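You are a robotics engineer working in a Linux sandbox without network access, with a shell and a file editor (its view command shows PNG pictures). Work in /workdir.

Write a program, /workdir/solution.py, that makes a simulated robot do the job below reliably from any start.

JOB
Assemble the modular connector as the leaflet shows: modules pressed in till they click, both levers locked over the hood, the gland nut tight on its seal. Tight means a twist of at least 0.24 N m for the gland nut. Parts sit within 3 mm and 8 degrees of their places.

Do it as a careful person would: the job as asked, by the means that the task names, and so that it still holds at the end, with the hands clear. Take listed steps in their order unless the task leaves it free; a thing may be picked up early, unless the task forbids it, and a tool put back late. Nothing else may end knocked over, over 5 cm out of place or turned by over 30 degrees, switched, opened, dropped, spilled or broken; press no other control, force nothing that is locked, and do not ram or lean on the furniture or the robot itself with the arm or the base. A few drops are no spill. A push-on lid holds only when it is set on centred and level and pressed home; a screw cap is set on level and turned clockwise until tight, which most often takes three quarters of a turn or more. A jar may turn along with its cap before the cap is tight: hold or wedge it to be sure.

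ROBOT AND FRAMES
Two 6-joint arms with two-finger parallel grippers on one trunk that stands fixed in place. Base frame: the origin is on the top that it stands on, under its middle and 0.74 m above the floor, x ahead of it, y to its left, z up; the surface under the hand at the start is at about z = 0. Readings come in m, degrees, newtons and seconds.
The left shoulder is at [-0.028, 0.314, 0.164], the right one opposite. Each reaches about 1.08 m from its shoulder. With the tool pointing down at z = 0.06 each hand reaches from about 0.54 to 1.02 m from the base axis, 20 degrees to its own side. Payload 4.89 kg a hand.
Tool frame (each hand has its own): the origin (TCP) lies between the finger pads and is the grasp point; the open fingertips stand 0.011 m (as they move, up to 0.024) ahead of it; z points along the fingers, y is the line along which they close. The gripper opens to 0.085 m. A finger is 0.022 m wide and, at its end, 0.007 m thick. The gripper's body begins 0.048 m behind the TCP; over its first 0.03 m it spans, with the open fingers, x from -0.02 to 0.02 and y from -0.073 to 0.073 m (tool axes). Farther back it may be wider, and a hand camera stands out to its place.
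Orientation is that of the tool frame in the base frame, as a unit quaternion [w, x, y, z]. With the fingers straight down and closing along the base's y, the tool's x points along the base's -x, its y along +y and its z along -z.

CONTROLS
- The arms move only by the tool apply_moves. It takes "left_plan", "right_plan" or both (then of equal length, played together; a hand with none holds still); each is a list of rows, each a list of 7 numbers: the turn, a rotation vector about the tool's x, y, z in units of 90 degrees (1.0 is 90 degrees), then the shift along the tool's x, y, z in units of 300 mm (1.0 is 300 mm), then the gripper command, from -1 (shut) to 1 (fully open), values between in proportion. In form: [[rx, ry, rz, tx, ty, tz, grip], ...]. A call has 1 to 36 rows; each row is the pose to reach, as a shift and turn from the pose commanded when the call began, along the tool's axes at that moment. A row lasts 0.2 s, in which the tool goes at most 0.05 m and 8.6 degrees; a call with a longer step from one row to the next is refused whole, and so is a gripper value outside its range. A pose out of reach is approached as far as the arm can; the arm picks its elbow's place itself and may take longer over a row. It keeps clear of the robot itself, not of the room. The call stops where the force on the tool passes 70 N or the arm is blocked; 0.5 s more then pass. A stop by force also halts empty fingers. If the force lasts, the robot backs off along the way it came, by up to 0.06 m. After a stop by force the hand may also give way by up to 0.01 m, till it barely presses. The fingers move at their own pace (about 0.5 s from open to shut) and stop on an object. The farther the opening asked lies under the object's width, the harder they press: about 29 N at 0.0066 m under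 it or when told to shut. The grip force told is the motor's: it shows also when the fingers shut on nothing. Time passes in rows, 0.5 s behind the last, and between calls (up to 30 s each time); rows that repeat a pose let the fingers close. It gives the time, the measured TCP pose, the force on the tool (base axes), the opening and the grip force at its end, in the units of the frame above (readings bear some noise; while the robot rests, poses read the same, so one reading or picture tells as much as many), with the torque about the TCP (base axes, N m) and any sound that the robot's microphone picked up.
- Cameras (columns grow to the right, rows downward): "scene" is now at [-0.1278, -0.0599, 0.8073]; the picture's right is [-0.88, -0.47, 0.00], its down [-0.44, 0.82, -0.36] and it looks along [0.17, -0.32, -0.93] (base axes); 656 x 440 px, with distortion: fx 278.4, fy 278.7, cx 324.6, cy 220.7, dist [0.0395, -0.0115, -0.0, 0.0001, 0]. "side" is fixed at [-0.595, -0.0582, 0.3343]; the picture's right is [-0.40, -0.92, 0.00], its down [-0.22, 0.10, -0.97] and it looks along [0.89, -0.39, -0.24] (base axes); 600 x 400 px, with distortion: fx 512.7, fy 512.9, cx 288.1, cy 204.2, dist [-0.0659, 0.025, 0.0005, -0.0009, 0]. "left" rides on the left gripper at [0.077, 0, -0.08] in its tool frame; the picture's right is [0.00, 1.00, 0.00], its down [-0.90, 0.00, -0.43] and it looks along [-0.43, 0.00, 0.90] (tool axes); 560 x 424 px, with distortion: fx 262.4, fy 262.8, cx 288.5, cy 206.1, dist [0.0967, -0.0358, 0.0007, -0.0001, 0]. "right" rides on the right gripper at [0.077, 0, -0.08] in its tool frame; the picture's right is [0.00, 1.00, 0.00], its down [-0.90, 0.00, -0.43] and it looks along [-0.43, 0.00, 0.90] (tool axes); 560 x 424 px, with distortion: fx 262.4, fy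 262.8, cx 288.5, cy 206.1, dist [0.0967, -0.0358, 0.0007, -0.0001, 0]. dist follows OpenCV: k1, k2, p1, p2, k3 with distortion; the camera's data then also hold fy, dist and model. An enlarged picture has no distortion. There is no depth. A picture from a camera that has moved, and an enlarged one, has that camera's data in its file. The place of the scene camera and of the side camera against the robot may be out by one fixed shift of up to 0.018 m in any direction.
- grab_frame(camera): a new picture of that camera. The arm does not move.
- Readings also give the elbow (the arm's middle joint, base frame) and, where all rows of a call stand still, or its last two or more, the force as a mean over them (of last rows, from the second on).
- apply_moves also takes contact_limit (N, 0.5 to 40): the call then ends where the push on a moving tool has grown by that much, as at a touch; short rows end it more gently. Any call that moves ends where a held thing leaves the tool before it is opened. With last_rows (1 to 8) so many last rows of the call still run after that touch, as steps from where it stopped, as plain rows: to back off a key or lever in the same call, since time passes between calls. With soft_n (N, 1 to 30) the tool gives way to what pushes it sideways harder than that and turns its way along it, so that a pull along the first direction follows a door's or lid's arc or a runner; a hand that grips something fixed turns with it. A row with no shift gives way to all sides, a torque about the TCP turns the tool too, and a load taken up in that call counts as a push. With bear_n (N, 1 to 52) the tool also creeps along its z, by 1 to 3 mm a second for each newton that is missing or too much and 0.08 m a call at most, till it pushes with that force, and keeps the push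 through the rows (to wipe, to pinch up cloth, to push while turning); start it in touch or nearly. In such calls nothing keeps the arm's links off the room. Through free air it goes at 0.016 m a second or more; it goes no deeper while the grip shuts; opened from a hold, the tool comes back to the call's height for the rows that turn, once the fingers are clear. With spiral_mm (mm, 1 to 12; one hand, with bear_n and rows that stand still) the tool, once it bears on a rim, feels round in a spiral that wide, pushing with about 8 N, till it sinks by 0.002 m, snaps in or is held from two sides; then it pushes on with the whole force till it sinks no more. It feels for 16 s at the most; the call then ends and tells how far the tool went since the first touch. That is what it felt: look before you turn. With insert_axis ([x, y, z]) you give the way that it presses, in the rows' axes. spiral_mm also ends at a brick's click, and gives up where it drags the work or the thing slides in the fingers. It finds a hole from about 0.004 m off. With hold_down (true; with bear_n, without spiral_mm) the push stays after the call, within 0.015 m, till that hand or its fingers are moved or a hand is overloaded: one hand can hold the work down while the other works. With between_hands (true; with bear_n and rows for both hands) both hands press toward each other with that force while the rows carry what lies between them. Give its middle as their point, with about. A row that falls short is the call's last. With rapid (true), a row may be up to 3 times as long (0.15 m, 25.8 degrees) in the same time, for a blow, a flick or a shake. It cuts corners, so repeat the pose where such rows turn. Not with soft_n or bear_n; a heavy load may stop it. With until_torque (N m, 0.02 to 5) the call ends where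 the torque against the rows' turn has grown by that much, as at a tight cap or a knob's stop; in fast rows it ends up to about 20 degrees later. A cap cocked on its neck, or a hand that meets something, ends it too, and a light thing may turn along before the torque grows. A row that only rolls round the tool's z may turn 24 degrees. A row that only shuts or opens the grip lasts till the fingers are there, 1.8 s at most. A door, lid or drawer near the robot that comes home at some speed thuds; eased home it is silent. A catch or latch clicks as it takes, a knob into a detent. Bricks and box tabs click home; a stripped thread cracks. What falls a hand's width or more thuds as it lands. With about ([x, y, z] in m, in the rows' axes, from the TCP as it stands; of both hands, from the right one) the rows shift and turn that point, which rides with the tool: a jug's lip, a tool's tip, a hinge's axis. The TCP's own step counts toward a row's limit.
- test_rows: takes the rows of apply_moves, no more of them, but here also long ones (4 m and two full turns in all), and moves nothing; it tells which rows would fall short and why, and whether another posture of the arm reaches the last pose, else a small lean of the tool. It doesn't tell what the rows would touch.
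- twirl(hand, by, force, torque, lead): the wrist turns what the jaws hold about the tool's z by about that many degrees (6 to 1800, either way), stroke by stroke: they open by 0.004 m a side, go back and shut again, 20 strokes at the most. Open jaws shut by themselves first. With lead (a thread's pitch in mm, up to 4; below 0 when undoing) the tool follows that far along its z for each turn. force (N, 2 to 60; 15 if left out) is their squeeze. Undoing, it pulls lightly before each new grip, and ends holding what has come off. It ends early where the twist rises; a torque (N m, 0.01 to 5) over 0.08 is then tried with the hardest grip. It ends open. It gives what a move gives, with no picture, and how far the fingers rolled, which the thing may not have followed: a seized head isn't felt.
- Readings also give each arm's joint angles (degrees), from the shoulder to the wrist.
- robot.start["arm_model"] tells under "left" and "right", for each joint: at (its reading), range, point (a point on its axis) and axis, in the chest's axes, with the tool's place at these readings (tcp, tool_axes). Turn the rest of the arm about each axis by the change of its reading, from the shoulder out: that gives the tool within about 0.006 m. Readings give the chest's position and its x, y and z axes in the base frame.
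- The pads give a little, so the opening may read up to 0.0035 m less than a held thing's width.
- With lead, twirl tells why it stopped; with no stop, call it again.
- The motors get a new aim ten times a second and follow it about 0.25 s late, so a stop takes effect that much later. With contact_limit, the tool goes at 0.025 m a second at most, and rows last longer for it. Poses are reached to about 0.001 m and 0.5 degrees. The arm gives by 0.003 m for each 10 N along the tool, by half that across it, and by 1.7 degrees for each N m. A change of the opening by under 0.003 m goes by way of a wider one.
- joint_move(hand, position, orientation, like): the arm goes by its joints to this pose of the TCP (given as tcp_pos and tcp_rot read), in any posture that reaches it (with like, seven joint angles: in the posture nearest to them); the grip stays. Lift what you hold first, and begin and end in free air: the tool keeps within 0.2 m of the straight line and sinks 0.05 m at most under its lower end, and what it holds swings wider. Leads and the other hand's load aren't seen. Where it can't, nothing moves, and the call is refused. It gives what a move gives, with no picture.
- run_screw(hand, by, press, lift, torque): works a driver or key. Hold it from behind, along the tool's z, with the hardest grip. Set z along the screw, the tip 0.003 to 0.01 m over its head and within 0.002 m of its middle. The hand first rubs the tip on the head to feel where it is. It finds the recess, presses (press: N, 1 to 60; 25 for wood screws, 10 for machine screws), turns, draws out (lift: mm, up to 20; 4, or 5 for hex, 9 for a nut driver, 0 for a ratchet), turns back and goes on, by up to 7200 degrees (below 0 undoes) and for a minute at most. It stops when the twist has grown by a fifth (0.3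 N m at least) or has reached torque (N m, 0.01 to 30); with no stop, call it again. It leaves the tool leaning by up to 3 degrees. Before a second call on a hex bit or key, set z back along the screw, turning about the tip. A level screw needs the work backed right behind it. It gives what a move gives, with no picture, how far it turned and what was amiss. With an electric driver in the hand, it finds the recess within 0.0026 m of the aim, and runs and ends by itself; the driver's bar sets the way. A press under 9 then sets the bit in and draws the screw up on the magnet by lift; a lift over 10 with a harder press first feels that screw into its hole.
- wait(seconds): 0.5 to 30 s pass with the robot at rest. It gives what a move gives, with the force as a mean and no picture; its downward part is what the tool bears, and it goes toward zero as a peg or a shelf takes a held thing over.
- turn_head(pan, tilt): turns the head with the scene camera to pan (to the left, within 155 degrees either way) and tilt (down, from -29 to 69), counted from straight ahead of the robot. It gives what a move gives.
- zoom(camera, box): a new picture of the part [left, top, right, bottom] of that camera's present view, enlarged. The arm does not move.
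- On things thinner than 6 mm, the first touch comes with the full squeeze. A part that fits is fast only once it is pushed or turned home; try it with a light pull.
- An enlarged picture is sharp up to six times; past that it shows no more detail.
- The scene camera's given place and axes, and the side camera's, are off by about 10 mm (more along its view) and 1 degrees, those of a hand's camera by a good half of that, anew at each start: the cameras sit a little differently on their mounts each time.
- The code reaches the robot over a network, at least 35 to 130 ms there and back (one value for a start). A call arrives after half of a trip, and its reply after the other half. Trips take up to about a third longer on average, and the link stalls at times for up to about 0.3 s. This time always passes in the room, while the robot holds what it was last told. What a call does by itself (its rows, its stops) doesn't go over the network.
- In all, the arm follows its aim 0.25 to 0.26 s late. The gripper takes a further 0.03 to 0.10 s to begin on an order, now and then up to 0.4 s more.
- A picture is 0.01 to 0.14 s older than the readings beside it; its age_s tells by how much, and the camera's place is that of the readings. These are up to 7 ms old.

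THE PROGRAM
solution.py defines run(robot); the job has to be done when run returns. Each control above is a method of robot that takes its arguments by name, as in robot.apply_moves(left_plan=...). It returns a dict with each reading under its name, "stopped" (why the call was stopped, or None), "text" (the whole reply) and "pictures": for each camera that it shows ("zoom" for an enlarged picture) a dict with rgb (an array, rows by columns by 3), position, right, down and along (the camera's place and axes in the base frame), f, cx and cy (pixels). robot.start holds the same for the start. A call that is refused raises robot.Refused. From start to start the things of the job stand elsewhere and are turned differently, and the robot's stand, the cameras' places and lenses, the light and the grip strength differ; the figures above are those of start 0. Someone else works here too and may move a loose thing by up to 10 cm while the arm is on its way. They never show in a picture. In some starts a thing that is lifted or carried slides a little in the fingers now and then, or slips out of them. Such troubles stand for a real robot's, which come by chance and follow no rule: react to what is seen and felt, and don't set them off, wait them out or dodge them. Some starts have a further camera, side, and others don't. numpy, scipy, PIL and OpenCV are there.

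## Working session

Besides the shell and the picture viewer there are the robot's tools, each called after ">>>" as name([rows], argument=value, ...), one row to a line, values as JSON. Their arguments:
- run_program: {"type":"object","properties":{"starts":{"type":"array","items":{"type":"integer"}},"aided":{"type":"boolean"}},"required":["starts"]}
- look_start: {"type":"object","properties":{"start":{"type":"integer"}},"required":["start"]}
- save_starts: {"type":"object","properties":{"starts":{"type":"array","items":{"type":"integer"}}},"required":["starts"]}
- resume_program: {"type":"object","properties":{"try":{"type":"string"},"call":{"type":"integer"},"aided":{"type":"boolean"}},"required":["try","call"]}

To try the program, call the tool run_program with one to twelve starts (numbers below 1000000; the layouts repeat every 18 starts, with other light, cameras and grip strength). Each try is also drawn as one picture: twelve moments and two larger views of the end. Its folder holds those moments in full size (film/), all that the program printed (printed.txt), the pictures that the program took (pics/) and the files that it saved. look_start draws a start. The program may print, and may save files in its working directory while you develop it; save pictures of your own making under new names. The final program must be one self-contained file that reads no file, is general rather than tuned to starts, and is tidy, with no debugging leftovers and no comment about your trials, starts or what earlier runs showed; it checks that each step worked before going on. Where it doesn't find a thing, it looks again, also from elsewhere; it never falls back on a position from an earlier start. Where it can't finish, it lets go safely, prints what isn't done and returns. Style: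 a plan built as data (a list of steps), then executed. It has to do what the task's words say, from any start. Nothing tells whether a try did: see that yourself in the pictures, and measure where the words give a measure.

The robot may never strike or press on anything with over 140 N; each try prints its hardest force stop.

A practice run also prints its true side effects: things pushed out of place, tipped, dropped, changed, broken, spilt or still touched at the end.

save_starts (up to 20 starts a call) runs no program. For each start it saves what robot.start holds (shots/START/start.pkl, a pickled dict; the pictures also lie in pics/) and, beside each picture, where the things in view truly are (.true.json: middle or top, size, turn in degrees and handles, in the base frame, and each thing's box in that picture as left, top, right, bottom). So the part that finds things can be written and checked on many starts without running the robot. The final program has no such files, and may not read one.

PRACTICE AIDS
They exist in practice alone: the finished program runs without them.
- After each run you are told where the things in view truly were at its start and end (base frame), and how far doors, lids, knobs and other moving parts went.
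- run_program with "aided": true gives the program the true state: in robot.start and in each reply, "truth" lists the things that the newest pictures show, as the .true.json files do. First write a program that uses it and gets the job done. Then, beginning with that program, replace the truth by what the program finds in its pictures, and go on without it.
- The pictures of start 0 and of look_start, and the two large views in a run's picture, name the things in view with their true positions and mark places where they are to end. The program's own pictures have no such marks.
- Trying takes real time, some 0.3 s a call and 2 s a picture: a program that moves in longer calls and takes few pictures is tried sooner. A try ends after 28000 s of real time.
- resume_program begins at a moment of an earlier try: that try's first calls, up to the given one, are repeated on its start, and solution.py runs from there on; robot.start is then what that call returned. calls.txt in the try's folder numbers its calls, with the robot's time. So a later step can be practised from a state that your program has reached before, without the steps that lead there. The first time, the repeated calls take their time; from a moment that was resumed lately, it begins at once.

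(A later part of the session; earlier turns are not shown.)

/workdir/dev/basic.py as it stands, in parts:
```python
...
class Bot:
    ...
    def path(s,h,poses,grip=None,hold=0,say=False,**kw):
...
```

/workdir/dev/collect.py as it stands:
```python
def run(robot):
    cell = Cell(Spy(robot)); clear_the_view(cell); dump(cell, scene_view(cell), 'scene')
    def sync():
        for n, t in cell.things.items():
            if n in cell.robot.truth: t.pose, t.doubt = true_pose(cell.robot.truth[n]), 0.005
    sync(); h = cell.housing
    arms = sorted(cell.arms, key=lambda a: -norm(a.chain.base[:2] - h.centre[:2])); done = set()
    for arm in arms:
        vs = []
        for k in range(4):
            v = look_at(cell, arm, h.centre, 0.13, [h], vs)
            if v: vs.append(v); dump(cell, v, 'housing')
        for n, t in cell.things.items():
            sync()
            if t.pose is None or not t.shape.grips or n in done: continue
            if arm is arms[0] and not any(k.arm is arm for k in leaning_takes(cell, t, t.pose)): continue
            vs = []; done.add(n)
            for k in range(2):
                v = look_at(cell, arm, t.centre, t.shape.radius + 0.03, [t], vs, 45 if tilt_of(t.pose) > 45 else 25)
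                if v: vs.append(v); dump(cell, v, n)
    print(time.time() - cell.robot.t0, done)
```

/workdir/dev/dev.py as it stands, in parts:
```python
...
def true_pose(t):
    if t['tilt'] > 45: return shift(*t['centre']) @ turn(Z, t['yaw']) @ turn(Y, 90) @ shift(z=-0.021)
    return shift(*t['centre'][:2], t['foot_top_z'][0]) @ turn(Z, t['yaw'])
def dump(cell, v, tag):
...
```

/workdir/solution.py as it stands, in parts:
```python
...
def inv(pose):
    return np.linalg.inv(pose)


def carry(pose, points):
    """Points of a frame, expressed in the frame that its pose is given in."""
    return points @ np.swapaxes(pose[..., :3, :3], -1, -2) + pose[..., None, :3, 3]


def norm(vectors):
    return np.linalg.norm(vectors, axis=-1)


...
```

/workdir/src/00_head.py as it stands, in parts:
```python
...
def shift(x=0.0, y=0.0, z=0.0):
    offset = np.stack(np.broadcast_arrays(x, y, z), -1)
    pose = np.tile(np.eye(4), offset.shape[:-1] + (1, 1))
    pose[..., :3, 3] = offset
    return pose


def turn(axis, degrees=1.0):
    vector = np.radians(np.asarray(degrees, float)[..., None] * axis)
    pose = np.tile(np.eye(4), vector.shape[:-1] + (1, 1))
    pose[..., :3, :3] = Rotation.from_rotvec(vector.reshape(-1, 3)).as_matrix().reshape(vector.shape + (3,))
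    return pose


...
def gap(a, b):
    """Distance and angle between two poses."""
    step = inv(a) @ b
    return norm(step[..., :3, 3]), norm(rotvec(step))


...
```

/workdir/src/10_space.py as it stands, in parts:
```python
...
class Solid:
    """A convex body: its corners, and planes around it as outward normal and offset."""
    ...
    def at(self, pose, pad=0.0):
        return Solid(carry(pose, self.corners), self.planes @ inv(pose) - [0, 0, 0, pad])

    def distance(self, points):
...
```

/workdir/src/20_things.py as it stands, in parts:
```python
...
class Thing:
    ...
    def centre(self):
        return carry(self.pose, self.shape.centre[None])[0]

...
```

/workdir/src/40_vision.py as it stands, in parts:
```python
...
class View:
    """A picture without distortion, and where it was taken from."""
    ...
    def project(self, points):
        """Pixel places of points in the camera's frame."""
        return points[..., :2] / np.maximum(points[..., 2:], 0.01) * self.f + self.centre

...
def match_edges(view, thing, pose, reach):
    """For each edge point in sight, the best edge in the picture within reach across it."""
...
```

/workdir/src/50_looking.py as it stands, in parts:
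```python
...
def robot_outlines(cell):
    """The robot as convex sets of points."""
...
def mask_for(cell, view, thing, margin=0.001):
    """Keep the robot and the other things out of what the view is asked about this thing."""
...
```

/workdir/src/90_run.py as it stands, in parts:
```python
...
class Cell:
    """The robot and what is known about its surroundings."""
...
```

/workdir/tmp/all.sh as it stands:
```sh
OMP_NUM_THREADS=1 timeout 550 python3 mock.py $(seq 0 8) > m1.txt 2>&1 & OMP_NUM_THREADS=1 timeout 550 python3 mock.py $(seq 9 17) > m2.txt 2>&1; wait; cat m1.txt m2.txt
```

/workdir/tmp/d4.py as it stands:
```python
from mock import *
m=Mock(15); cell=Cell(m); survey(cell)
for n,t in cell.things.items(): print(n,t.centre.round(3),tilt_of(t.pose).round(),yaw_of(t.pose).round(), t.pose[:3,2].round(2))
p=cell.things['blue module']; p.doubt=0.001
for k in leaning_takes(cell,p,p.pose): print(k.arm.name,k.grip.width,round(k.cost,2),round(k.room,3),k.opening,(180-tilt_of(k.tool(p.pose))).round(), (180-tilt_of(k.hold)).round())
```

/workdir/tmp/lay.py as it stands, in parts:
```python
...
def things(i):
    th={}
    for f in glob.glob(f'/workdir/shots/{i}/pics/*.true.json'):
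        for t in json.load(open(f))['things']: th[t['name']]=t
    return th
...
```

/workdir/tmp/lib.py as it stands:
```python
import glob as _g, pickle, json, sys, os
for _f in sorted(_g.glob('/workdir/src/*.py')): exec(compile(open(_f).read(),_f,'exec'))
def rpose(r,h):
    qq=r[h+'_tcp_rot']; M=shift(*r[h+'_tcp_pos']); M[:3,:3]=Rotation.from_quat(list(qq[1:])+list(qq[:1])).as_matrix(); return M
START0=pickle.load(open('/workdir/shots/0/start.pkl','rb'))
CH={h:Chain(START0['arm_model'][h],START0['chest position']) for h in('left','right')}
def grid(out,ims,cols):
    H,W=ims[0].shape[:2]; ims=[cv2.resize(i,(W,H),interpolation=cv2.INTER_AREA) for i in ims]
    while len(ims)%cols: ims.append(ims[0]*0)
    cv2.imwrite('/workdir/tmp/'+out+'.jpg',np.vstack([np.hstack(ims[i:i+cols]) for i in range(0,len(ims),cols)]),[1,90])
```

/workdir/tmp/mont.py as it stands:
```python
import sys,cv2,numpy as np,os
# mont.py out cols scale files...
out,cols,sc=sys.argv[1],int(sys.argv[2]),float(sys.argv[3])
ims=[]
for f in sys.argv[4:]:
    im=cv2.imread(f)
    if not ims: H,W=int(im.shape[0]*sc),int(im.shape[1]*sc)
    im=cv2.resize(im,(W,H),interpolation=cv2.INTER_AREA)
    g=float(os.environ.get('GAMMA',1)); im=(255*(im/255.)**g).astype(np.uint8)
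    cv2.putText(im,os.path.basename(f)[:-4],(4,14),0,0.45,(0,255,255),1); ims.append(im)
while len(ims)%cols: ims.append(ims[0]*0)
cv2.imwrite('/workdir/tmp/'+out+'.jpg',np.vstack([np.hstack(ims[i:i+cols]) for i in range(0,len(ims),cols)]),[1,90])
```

```bash
cd /workdir && python3 - <<'E'
p='src/10_space.py'; s=open(p).read()
s=s.replace('''        return Solid(carry(pose, self.corners), self.planes @ inv(pose) - [0, 0, 0, pad])
''','''        """The solid at a pose, grown sideways by the pad."""
        planes = self.planes @ inv(pose)
        planes[:, 3] -= pad * norm(planes[:, :2])
        return Solid(carry(pose, self.corners), planes)
''')
open(p,'w').write(s)
E
cd tmp && python3 d4.py | tail -n +11; bash all.sh; cd ..; cat src/*.py dev/dev.py dev/collect.py > solution.py
```

```text
left 0.03 2.29 0.001 0.054 20.0 70.0
right 0.03 2.31 0.001 0.054 20.0 70.0
left 0.03 2.4 0.002 0.054 30.0 60.0
right 0.03 2.41 0.002 0.054 30.0 60.0
left 0.03 2.41 0.002 0.054 30.0 60.0
right 0.03 2.42 0.002 0.054 30.0 60.0
left 0.03 2.3 0.001 0.054 20.0 70.0
right 0.03 2.32 0.001 0.054 20.0 70.0
0 ok cpu 4 sim 456 calls 162 r:green@10 r:seal@10 l:grey@0 l:orange@0 l:green@0 l:blue@0 l:hood@0 l:seal@0 l:nut@0 . . . .
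1 ok cpu 4 sim 452 calls 163 l:grey@40 r:blue@30 r:grey@0 r:orange@0 r:green@0 r:blue@0 r:hood@0 r:seal@0 r:nut@0 . . . .
2 ok cpu 2 sim 416 calls 152 l:nut@20 r:grey@0 r:orange@0 r:green@0 r:blue@0 r:hood@0 r:seal@0 r:nut@0 . . . .
3 ok cpu 3 sim 458 calls 163 l:grey@0 l:orange@0 r:grey@0 r:orange@0 r:green@0 r:blue@0 r:hood@0 r:seal@0 r:nut@0 . . . .
4 ok cpu 13 sim 597 calls 199 l:orange@0 l:green@10 l:hood@0 l:seal@30 r:grey@0 r:orange@0 r:green@0 r:blue@0 r:hood@0 r:seal@0 r:nut@0 . . . .
5 ok cpu 5 sim 496 calls 173 l:grey@0 l:orange@30 l:blue@0 r:grey@0 r:orange@0 r:green@0 r:blue@0 r:hood@0 r:seal@0 r:nut@0 . . . .
6 ok cpu 2 sim 481 calls 162 r:blue@20 r:grey@0 l:orange@0 r:green@0 r:blue@0 r:hood@0 l:seal@0 r:nut@0 . . . .
7 ok cpu 6 sim 519 calls 182 r:grey@0 r:hood@20 r:seal@0 l:grey@0 l:orange@0 l:green@0 l:blue@0 l:hood@0 l:seal@0 l:nut@0 . . . . .
8 ok cpu 2 sim 408 calls 152 l:hood@10 l:grey@0 l:orange@0 l:green@0 l:blue@0 l:hood@0 r:seal@0 r:nut@0 . . . .
9 ok cpu 10 sim 635 calls 203 l:green@10 l:green@40 l:blue@10 r:hood@0 r:nut@30 l:grey@0 l:orange@0 l:green@0 l:blue@0 l:hood@0 l:seal@0 l:nut@0 . . . .
10 ok cpu 4 sim 504 calls 183 l:grey@10 l:orange@0 l:green@0 r:grey@0 r:orange@0 r:green@0 r:blue@0 r:hood@0 r:seal@0 r:nut@0 . . . . .
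11 ok cpu 4 sim 504 calls 177 l:grey@0 l:orange@30 l:green@30 r:grey@0 r:orange@0 r:green@0 r:blue@0 r:hood@0 r:seal@0 r:nut@0 . . . .
12 ok cpu 2 sim 410 calls 151 l:orange@30 r:grey@0 r:orange@0 r:green@0 r:blue@0 r:hood@0 r:seal@0 r:nut@0 . . . .
13 ok cpu 5 sim 511 calls 177 l:orange@30 l:green@10 l:blue@0 r:grey@0 r:orange@0 r:green@0 r:blue@0 r:hood@0 r:seal@0 r:nut@0 . . . .
14 ok cpu 3 sim 463 calls 167 l:orange@10 l:nut@10 r:grey@0 r:orange@0 r:green@0 r:blue@0 r:hood@0 r:seal@0 r:nut@0 . . . .
15 ok cpu 3 sim 487 calls 168 l:green@0 l:blue@30 r:grey@0 r:orange@0 r:green@0 r:blue@0 r:hood@0 r:seal@0 r:nut@0 . . . .
16 ok cpu 8 sim 486 calls 171 l:grey@20 l:seal@30 r:grey@0 r:orange@0 r:green@0 r:blue@0 r:hood@0 r:seal@0 r:nut@0 . . . .
17 ok cpu 1 sim 421 calls 148 l:grey@0 l:orange@0 l:green@0 l:blue@0 r:hood@0 r:seal@0 l:nut@0 . . . .
```

>>> run_program(starts=[0,1,4,5,8,9], aided=true)

```text
start 0: the program ran to its end; ended at 166 s after 83 calls; force stops 0; side effects: none; picture: runs/015_start0/film.png
truly, at the start (base frame, m): connector housing middle [0.205, -0.29, 0.024], turned -45.0 degrees; connector hood middle [0.396, -0.389, 0.037], turned -142.0 degrees; gland seal middle [0.26, -0.583, 0.011], turned -137.0 degrees; grey power module middle [0.175, -0.149, 0.021], turned -45.0 degrees; orange signal module middle [0.159, -0.092, 0.021], turned 76.0 degrees; green data module middle [-0.02, -0.081, 0.021], turned -124.0 degrees; blue air module middle [0.028, -0.264, 0.024], turned -86.0 degrees; gland nut middle [0.301, -0.426, 0.011], turned -110.0 degrees; leaflet middle [0.426, -0.093, 0.133], turned -37.0 degrees; right locking lever middle [0.247, -0.332, 0.026], turned to 50.0 degrees (shut 0.0, open 50.0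)
truly, at the end (base frame, m): connector housing middle [0.205, -0.29, 0.024], turned -45.0 degrees; connector hood middle [0.396, -0.389, 0.037], turned -142.0 degrees; gland seal middle [0.26, -0.583, 0.011], turned -137.0 degrees; grey power module middle [0.175, -0.149, 0.021], turned -45.0 degrees; orange signal module middle [0.159, -0.092, 0.021], turned 76.0 degrees; green data module middle [-0.02, -0.081, 0.021], turned -124.0 degrees; blue air module middle [0.028, -0.264, 0.024], turned -86.0 degrees; gland nut middle [0.301, -0.426, 0.011], turned -110.0 degrees; left locking lever middle [0.163, -0.248, 0.026], turned to 50.0 degrees (shut 0.0, open 50.0); right locking lever middle [0.247, -0.332, 0.026], turned to 50.0 degrees (shut 0.0, open 50.0); leaflet middle [0.426, -0.093, 0.133], turned -37.0 degrees; module board middle [-0.061, -0.207, 0.009], turned -63.0 degrees
truly, parts that move: right locking lever turns from 0 (shut) to 50 (open) degrees: 50 at the start, 50 to 50 on the way, 50 at the end; left locking lever turns from 0 (shut) to 50 (open) degrees: 50 at the start, 50 to 50 on the way, 50 at the end

start 1: the program ran to its end; ended at 165 s after 82 calls; force stops 0; side effects: none; picture: runs/015_start1/film.png
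truly, at the start (base frame, m): connector housing middle [0.205, 0.29, 0.024], turned -135.0 degrees; connector hood middle [0.161, 0.088, 0.037], turned -158.0 degrees; gland seal middle [0.087, 0.154, 0.011], turned -37.0 degrees; grey power module middle [0.335, 0.357, 0.007], turned -15.0 degrees; orange signal module middle [0.337, 0.285, 0.021], turned 68.0 degrees; green data module middle [0.29, 0.376, 0.021], turned -119.0 degrees; blue air module middle [0.341, 0.509, 0.007], turned -101.0 degrees; gland nut middle [0.273, 0.208, 0.011], turned 63.0 degrees; leaflet middle [0.419, 0.061, 0.133], turned -130.0 degrees; module board middle [0.382, 0.447, 0.009], turned -164.0 degrees
truly, at the end (base frame, m): connector housing middle [0.205, 0.29, 0.024], turned -135.0 degrees; connector hood middle [0.161, 0.088, 0.037], turned -158.0 degrees; gland seal middle [0.087, 0.154, 0.011], turned -37.0 degrees; grey power module middle [0.335, 0.357, 0.007], turned -15.0 degrees; orange signal module middle [0.337, 0.285, 0.021], turned 68.0 degrees; green data module middle [0.29, 0.376, 0.021], turned -119.0 degrees; blue air module middle [0.341, 0.509, 0.007], turned -101.0 degrees; gland nut middle [0.273, 0.208, 0.011], turned 63.0 degrees; right locking lever middle [0.163, 0.248, 0.026], turned to 50.0 degrees (shut 0.0, open 50.0); left locking lever middle [0.247, 0.332, 0.026], turned to 50.0 degrees (shut 0.0, open 50.0); leaflet middle [0.419, 0.061, 0.133], turned -130.0 degrees; module board middle [0.382, 0.447, 0.009], turned -164.0 degrees
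truly, parts that move: right locking lever turns from 0 (shut) to 50 (open) degrees: 50 at the start, 50 to 50 on the way, 50 at the end; left locking lever turns from 0 (shut) to 50 (open) degrees: 50 at the start, 50 to 50 on the way, 50 at the end

start 4: the program ran to its end; ended at 159 s after 83 calls; force stops 0; side effects: none; picture: runs/015_start4/film.png
truly, at the start (base frame, m): connector housing middle [0.135, 0.238, 0.024], turned -134.0 degrees; connector hood middle [-0.073, 0.144, 0.037], turned 56.0 degrees; gland seal middle [0.086, 0.045, 0.011], turned 120.0 degrees; grey power module middle [0.217, 0.349, 0.021], turned -154.0 degrees; orange signal module middle [0.515, 0.418, 0.021], turned 127.0 degrees; green data module middle [0.288, 0.491, 0.021], turned -158.0 degrees; blue air module middle [0.281, 0.292, 0.021], turned -136.0 degrees; gland nut middle [0.21, 0.111, 0.011], turned 105.0 degrees; leaflet middle [0.466, 0.066, 0.133], turned -136.0 degrees; module board middle [0.311, 0.424, 0.009], turned -135.0 degrees; left locking lever middle [0.177, 0.281, 0.026], turned to 50.0 degrees (shut 0.0, open 50.0)
truly, at the end (base frame, m): connector housing middle [0.135, 0.238, 0.024], turned -134.0 degrees; connector hood middle [-0.073, 0.144, 0.037], turned 56.0 degrees; gland seal middle [0.086, 0.045, 0.011], turned 120.0 degrees; grey power module middle [0.217, 0.349, 0.021], turned -154.0 degrees; orange signal module middle [0.515, 0.418, 0.021], turned 127.0 degrees; green data module middle [0.288, 0.491, 0.021], turned -158.0 degrees; blue air module middle [0.281, 0.292, 0.021], turned -136.0 degrees; gland nut middle [0.21, 0.111, 0.011], turned 105.0 degrees; right locking lever middle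 [0.094, 0.195, 0.026], turned to 50.0 degrees (shut 0.0, open 50.0); left locking lever middle [0.177, 0.281, 0.026], turned to 50.0 degrees (shut 0.0, open 50.0); module board middle [0.311, 0.424, 0.009], turned -135.0 degrees; leaflet middle [0.466, 0.066, 0.133], turned -136.0 degrees
truly, parts that move: left locking lever turns from 0 (shut) to 50 (open) degrees: 50 at the start, 50 to 50 on the way, 50 at the end; right locking lever turns from 0 (shut) to 50 (open) degrees: 50 at the start, 50 to 50 on the way, 50 at the end

start 5: the program ran to its end; ended at 158 s after 82 calls; force stops 0; side effects: none; picture: runs/015_start5/film.png
truly, at the start (base frame, m): connector housing middle [0.215, 0.264, 0.024], turned -132.0 degrees; connector hood middle [0.117, 0.121, 0.037], turned 28.0 degrees; gland seal middle [0.211, 0.097, 0.011], turned -38.0 degrees; grey power module middle [0.537, 0.464, 0.021], turned 13.0 degrees; orange signal module middle [0.362, 0.594, 0.007], turned 0.0 degrees; green data module middle [0.339, 0.33, 0.021], turned -142.0 degrees; blue air module middle [0.485, 0.582, 0.021], turned 26.0 degrees; gland nut middle [0.039, 0.282, 0.011], turned -79.0 degrees; leaflet middle [0.473, 0.158, 0.133], turned -130.0 degrees; module board middle [0.313, 0.476, 0.009], turned -145.0 degrees; left locking lever middle [0.255, 0.308, 0.026], turned to 50.0 degrees (shut 0.0, open 50.0); right locking lever middle [0.176, 0.219, 0.026], turned to 50.0 degrees (shut 0.0, open 50.0)
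truly, at the end (base frame, m): connector housing middle [0.215, 0.264, 0.024], turned -132.0 degrees; connector hood middle [0.067, 0.169, 0.037], turned 23.0 degrees; gland seal middle [0.211, 0.097, 0.011], turned -38.0 degrees; grey power module middle [0.537, 0.464, 0.021], turned 13.0 degrees; orange signal module middle [0.362, 0.594, 0.007], turned 0.0 degrees; green data module middle [0.339, 0.33, 0.021], turned -142.0 degrees; blue air module middle [0.485, 0.582, 0.021], turned 26.0 degrees; gland nut middle [0.039, 0.282, 0.011], turned -79.0 degrees; module board middle [0.313, 0.476, 0.009], turned -145.0 degrees; left locking lever middle [0.255, 0.308, 0.026], turned to 50.0 degrees (shut 0.0, open 50.0); right locking lever middle [0.176, 0.219, 0.026], turned to 50.0 degrees (shut 0.0, open 50.0)
truly, parts that move: left locking lever turns from 0 (shut) to 50 (open) degrees: 50 at the start, 50 to 50 on the way, 50 at the end; right locking lever turns from 0 (shut) to 50 (open) degrees: 50 at the start, 50 to 50 on the way, 50 at the end

start 8: the program ran to its end; ended at 160 s after 86 calls; force stops 0; side effects: none; picture: runs/015_start8/film.png
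truly, at the start (base frame, m): connector housing middle [0.183, 0.045, 0.024], turned 99.0 degrees; connector hood middle [0.034, 0.1, 0.037], turned -18.0 degrees; gland seal middle [0.105, 0.183, 0.011], turned 37.0 degrees; grey power module middle [0.353, -0.053, 0.021], turned -133.0 degrees; orange signal module middle [0.366, -0.164, 0.021], turned 56.0 degrees; green data module middle [0.252, -0.287, 0.021], turned 89.0 degrees; blue air module middle [0.336, 0.003, 0.021], turned 167.0 degrees; gland nut middle [0.38, 0.243, 0.011], turned -173.0 degrees
truly, at the end (base frame, m): connector housing middle [0.183, 0.045, 0.024], turned 99.0 degrees; connector hood middle [0.034, 0.1, 0.037], turned -18.0 degrees; gland seal middle [0.105, 0.183, 0.011], turned 37.0 degrees; grey power module middle [0.353, -0.053, 0.021], turned -133.0 degrees; orange signal module middle [0.366, -0.164, 0.021], turned 56.0 degrees; green data module middle [0.252, -0.287, 0.021], turned 89.0 degrees; blue air module middle [0.336, 0.003, 0.021], turned 167.0 degrees; gland nut middle [0.38, 0.243, 0.011], turned -173.0 degrees; left locking lever middle [0.192, -0.014, 0.026], turned to 50.0 degrees (shut 0.0, open 50.0); right locking lever middle [0.174, 0.104, 0.026], turned to 50.0 degrees (shut 0.0, open 50.0); module board middle [0.18, -0.17, 0.009], turned 90.0 degrees; leaflet middle [-0.166, 0.072, 0.133], turned 88.0 degrees
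truly, parts that move: left locking lever turns from 0 (shut) to 50 (open) degrees: 50 at the start, 50 to 50 on the way, 50 at the end; right locking lever turns from 0 (shut) to 50 (open) degrees: 50 at the start, 50 to 50 on the way, 50 at the end

start 9: the program ran to its end; ended at 178 s after 83 calls; force stops 0; side effects: none; picture: runs/015_start9/film.png
truly, at the start (base frame, m): connector housing middle [0.231, -0.313, 0.024], turned -36.0 degrees; connector hood middle [0.389, -0.468, 0.037], turned 25.0 degrees; gland seal middle [0.301, -0.428, 0.011], turned -150.0 degrees; grey power module middle [-0.045, -0.281, 0.021], turned 36.0 degrees; orange signal module middle [0.114, -0.111, 0.021], turned 1.0 degrees; green data module middle [-0.053, -0.355, 0.007], turned -51.0 degrees; blue air module middle [0.116, 0.007, 0.021], turned -31.0 degrees; gland nut middle [0.157, -0.523, 0.011], turned -15.0 degrees; leaflet middle [0.355, -0.117, 0.133], turned -43.0 degrees
truly, at the end (base frame, m): connector housing middle [0.231, -0.313, 0.024], turned -36.0 degrees; connector hood middle [0.389, -0.468, 0.037], turned 25.0 degrees; gland seal middle [0.301, -0.428, 0.011], turned -150.0 degrees; grey power module middle [-0.045, -0.281, 0.021], turned 36.0 degrees; orange signal module middle [0.114, -0.111, 0.021], turned 1.0 degrees; green data module middle [-0.053, -0.355, 0.007], turned -51.0 degrees; blue air module middle [0.116, 0.007, 0.021], turned -31.0 degrees; gland nut middle [0.157, -0.523, 0.011], turned -15.0 degrees; right locking lever middle [0.279, -0.348, 0.026], turned to 50.0 degrees (shut 0.0, open 50.0); left locking lever middle [0.183, -0.278, 0.026], turned to 50.0 degrees (shut 0.0,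 open 50.0); module board middle [0.035, -0.148, 0.009], turned -45.0 degrees
truly, parts that move: left locking lever turns from 0 (shut) to 50 (open) degrees: 50 at the start, 50 to 50 on the way, 50 at the end; right locking lever turns from 0 (shut) to 50 (open) degrees: 50 at the start, 50 to 50 on the way, 50 at the end
```

```bash
cd /workdir && ls runs/015_start0; cat runs/015_start*/log.txt | cut -c1-220; python3 tmp/mont.py a 2 0.62 runs/015_start*/*scene.png
```

```text
010_scene.pkl
010_scene.png
015_housing.pkl
015_housing.png
018_housing.pkl
018_housing.png
022_housing.pkl
022_housing.png
025_housing.pkl
025_housing.png
028_hood.pkl
028_hood.png
031_hood.pkl
031_hood.png
034_blue.pkl
034_blue.png
037_blue.pkl
037_blue.png
040_green.pkl
040_green.png
043_green.pkl
043_green.png
046_orange.pkl
046_orange.png
049_orange.pkl
049_orange.png
052_grey.pkl
052_grey.png
055_grey.pkl
055_grey.png
058_seal.pkl
058_seal.png
061_seal.pkl
061_seal.png
064_nut.pkl
064_nut.png
067_nut.pkl
067_nut.png
074_housing.pkl
074_housing.png
077_housing.pkl
077_housing.png
080_housing.pkl
080_housing.png
083_housing.pkl
083_housing.png
calls.txt
film
film.png
log.txt
pics
printed.txt
solution.py
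92.16062664985657 {'hood', 'grey module', 'seal', 'nut', 'orange module', 'green module', 'blue module'}
86.78722620010376 {'orange module', 'nut', 'grey module', 'green module', 'seal', 'hood', 'blue module'}
89.72972702980042 {'hood', 'grey module', 'seal', 'green module', 'blue module', 'nut', 'orange module'}
86.74695158004761 {'nut', 'seal', 'grey module', 'blue module', 'green module', 'hood', 'orange module'}
92.34566164016724 {'hood', 'grey module', 'green module', 'nut', 'seal', 'orange module', 'blue module'}
93.44667911529541 {'orange module', 'grey module', 'green module', 'seal', 'nut', 'blue module', 'hood'}
```

View /workdir/tmp/a.jpg

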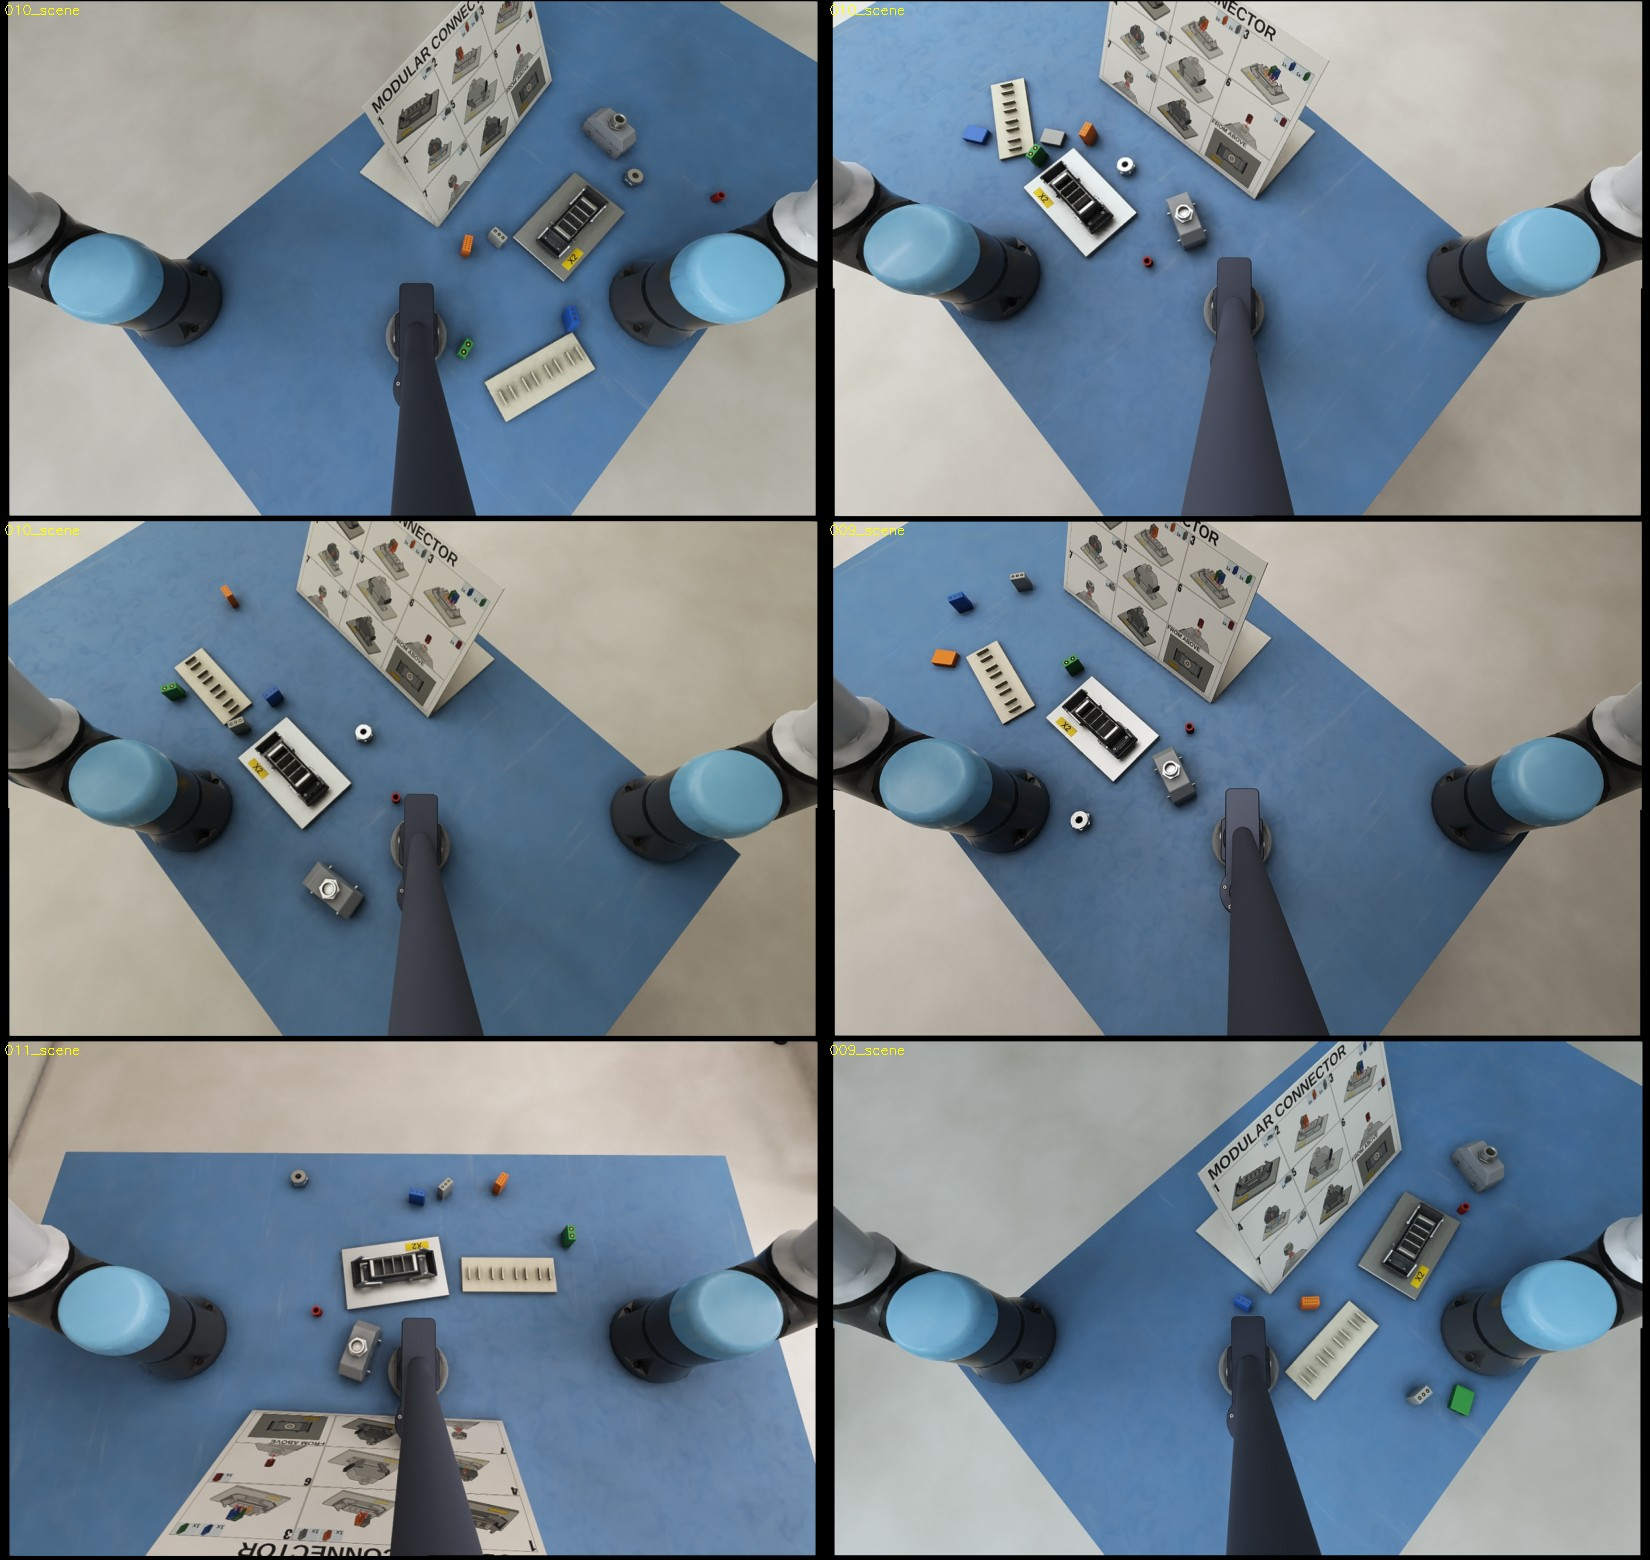

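```bash
cd /workdir && python3 tmp/mont.py a 6 0.55 $(ls runs/015_start1/0*.png | grep -v scene)
```

```text
(no output)
```

View /workdir/tmp/a.jpg

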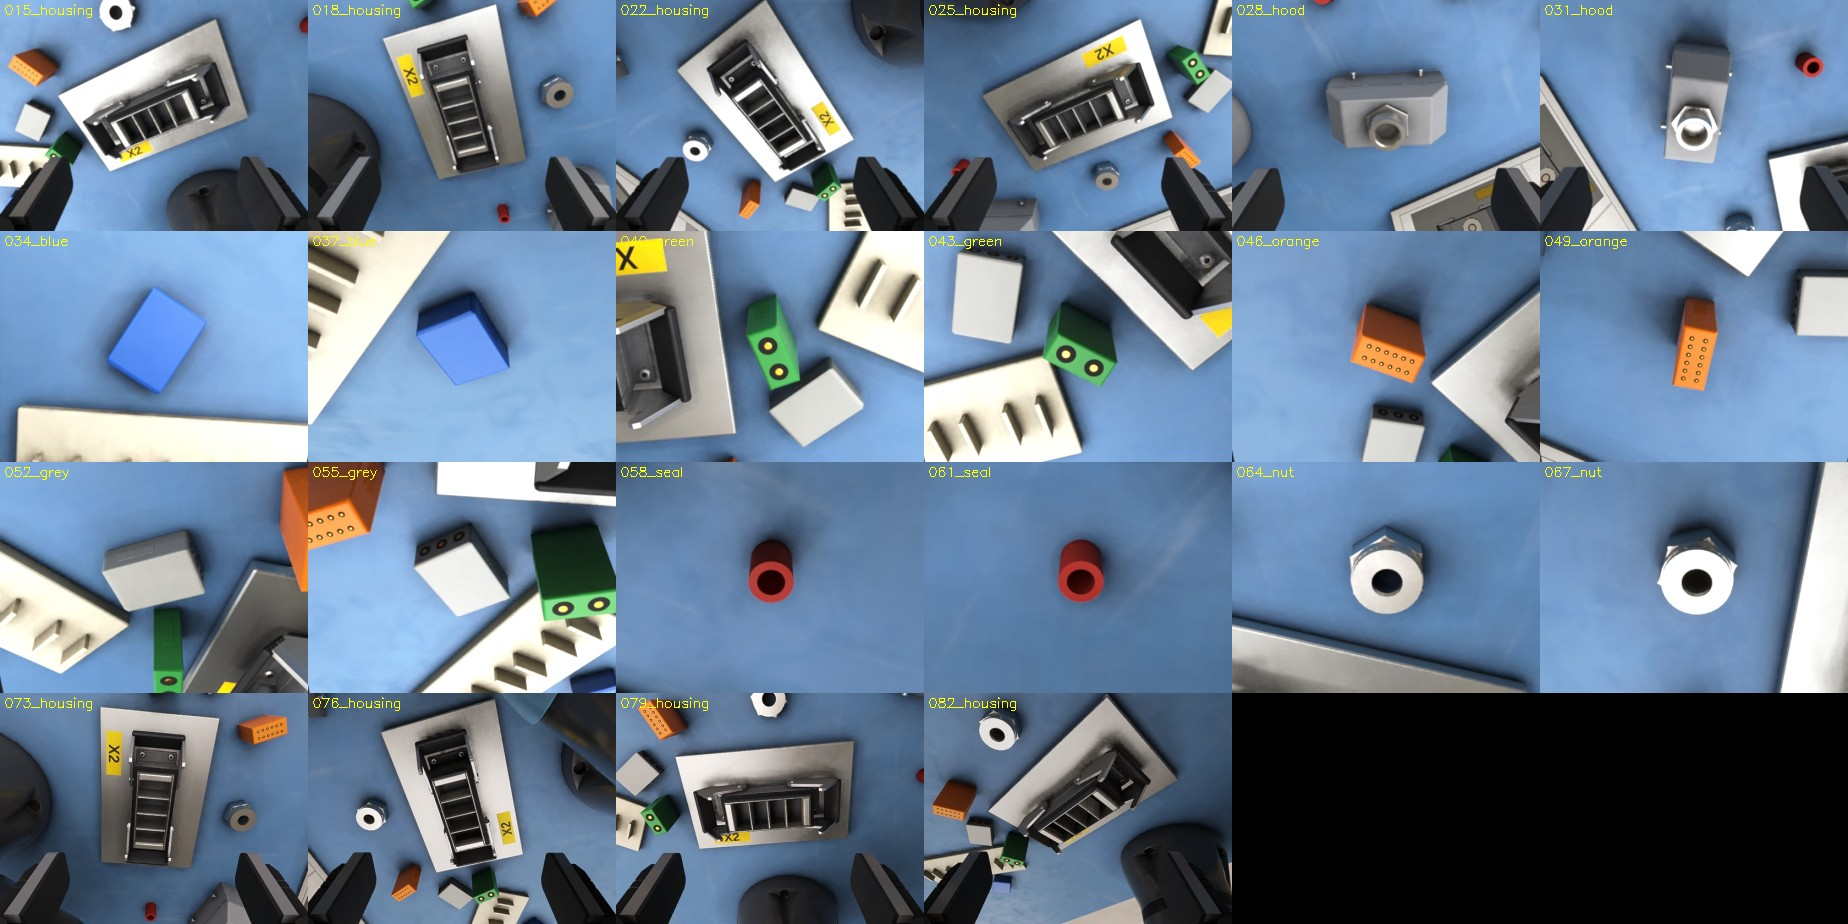

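```bash
cd /workdir && cat > tmp/vis.py <<'E'
import lib,time
from lib import *
import glob
np.set_printoptions(suppress=True,precision=2,linewidth=170)
class R0:
    def __init__(s): s.start=START0
def tpose(t):
    if t['tilt'] > 45: return shift(*t['centre']) @ turn(Z, t['yaw']) @ turn(Y, 90) @ shift(z=-0.021)
    return shift(*t['centre'][:2], t['foot_top_z'][0]) @ turn(Z, t['yaw'])
def newcell(): return Cell(R0())
def load(cell,f,state=False):
    d=pickle.load(open(f[:-4]+'.pkl','rb')); cell.readings.update(d['read'])
    cam={'scene':cell.camera,'left':cell.arms[0].camera,'right':cell.arms[1].camera}[d['cam']]
    if state:
        cam.error=d['error']; cam.table_hue=d['hue']
        for n,x in d['things'].items(): t=cell.things[n]; t.pose,t.doubt,t.fitted=x
        for a,(n,h) in zip(cell.arms,d['loads']): a.load,a.hold=(cell.things[n] if n else None),h
    v=View(cam,d['nominal'],dict(rgb=cv2.imread(f[:-4]+'.png')[:,:,::-1],f=d['f'],cx=d['cx'],cy=d['cy']))
    v.robot=robot_outlines(cell); v.truth=d['truth']; v.tag=f.split('/')[-2][4:]+'/'+os.path.basename(f)[:-4]; v.d=d
    return v
def canvas(v,s=1):
    im=cv2.resize(np.ascontiguousarray(v.rgb[:,:,::-1]).astype(np.uint8),None,fx=s,fy=s,interpolation=cv2.INTER_CUBIC)
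    cv2.putText(im,v.tag,(4,16),0,0.55,(0,255,255),1); return im
def draw(im,v,thing,pose,s=1,col=None,reach=0.001):
    m=match_edges(v,thing,pose,reach)
    if m is None: return im
    for p,w,e in zip(v.project(carry(inv(v.pose)@pose,m.points)),m.weights,m.misses):
        cv2.circle(im,tuple((((p+.5)*s-.5)*16).astype(int)),16,col or ((0,255,0) if w>0.1 and abs(e)<1.2 else (0,0,255)),-1,cv2.LINE_AA,4)
    return im
def err(thing,pose,t):
    P=tpose(t); c=carry(pose,thing.shape.centre[None])[0]
    return np.r_[(c[:2]-t['centre'][:2])*1e3, min(gap(P@tw,pose)[1] for tw in thing.shape.twins)]
def files(run,pat=''): return sorted(glob.glob(f'/workdir/runs/{run}/[0-9]*{pat}*.png'))
E
cd tmp && cat > v1.py <<'E'
from vis import *
c=newcell()
for f in files('015_start5'):
    d=pickle.load(open(f[:-4]+'.pkl','rb')); print(f[-16:], d['truth']['hood']['centre'], d['read']['right_tcp_pos'])
    if '034' in f: break
print(d['truth']['leaflet'], d['truth']['orange module'])
ims=[]
for r in ('015_start0','015_start1','015_start8'):
    c=newcell(); v=load(c,files(r,'scene')[0]); mask_for(c,v,None); print(v.rgb.shape,c.camera.table_hue)
    T=v.tints; im=sum(T[k][...,None]*np.array(col) for k,col in dict(blue=(255,0,0),green=(0,255,0),red=(0,0,255),orange=(0,128,255),grey=(150,150,150),table=(50,0,0)).items()); im=im.clip(0,255).astype(np.uint8)
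    im[(v.cover<9)]//=2
    ims+=[im,cv2.cvtColor((T['yellow']*255).astype(np.uint8),8)]
grid('a',[cv2.resize(i,None,fx=.6,fy=.6,interpolation=3) for i in ims],2)
E
python3 v1.py
```

```text
t5/009_scene.png [0.117, 0.121, 0.037] [-0.2691, -0.6842, 0.3417]
/013_housing.png [0.117, 0.121, 0.037] [0.2221, 0.2351, 0.1688]
/016_housing.png [0.117, 0.121, 0.037] [0.2388, 0.2789, 0.1716]
/020_housing.png [0.117, 0.121, 0.037] [0.1873, 0.2599, 0.1712]
/023_housing.png [0.117, 0.121, 0.037] [0.2048, 0.2907, 0.1715]
rt5/026_hood.png [0.117, 0.121, 0.037] [0.1097, 0.1393, 0.1606]
rt5/029_hood.png [0.117, 0.121, 0.037] [0.1, 0.1114, 0.1605]
t5/032_green.png [0.117, 0.121, 0.037] [0.3298, 0.3273, 0.127]
t5/035_green.png [0.117, 0.121, 0.037] [0.3386, 0.3402, 0.1246]
rt5/038_grey.png [0.117, 0.121, 0.037] [0.5288, 0.4402, 0.1255]
rt5/041_grey.png [0.117, 0.121, 0.037] [0.5072, 0.4295, 0.1135]
rt5/044_seal.png [0.117, 0.121, 0.037] [0.208, 0.0915, 0.1073]
rt5/047_seal.png [0.117, 0.121, 0.037] [0.2166, 0.0933, 0.1071]
art5/050_nut.png [0.067, 0.169, 0.037] [0.0436, 0.2765, 0.1114]
art5/053_nut.png [0.067, 0.169, 0.037] [0.0067, 0.2624, 0.1755]
/060_housing.png [0.067, 0.169, 0.037] [-0.271, -0.6837, 0.3435]
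/063_housing.png [0.067, 0.169, 0.037] [-0.271, -0.6837, 0.3435]
/066_housing.png [0.067, 0.169, 0.037] [-0.271, -0.6837, 0.3435]
/069_housing.png [0.067, 0.169, 0.037] [-0.2711, -0.6837, 0.3435]
rt5/072_blue.png [0.067, 0.169, 0.037] [-0.271, -0.6837, 0.3435]
rt5/075_blue.png [0.067, 0.169, 0.037] [-0.271, -0.6837, 0.3435]
5/078_orange.png [0.067, 0.169, 0.037] [-0.271, -0.6837, 0.3435]
5/082_orange.png [0.067, 0.169, 0.037] [-0.271, -0.6837, 0.3435]
{'name': 'leaflet', 'centre': [0.473, 0.158, 0.133], 'size': [0.42, 0.193, 0.265], 'yaw': -130.0, 'tilt': 0, 'foot_top_z': [0.0, 0.265]} {'name': 'orange signal module', 'centre': [0.362, 0.594, 0.007], 'size': [0.015, 0.03, 0.042], 'yaw': 0.0, 'tilt': 90, 'foot_top_z': [0.0, 0.015]}
(839, 1331, 3) [-0.35  0.27]
(802, 1273, 3) [-0.28  0.25]
(773, 1226, 3) [-0.25  0.23]
```

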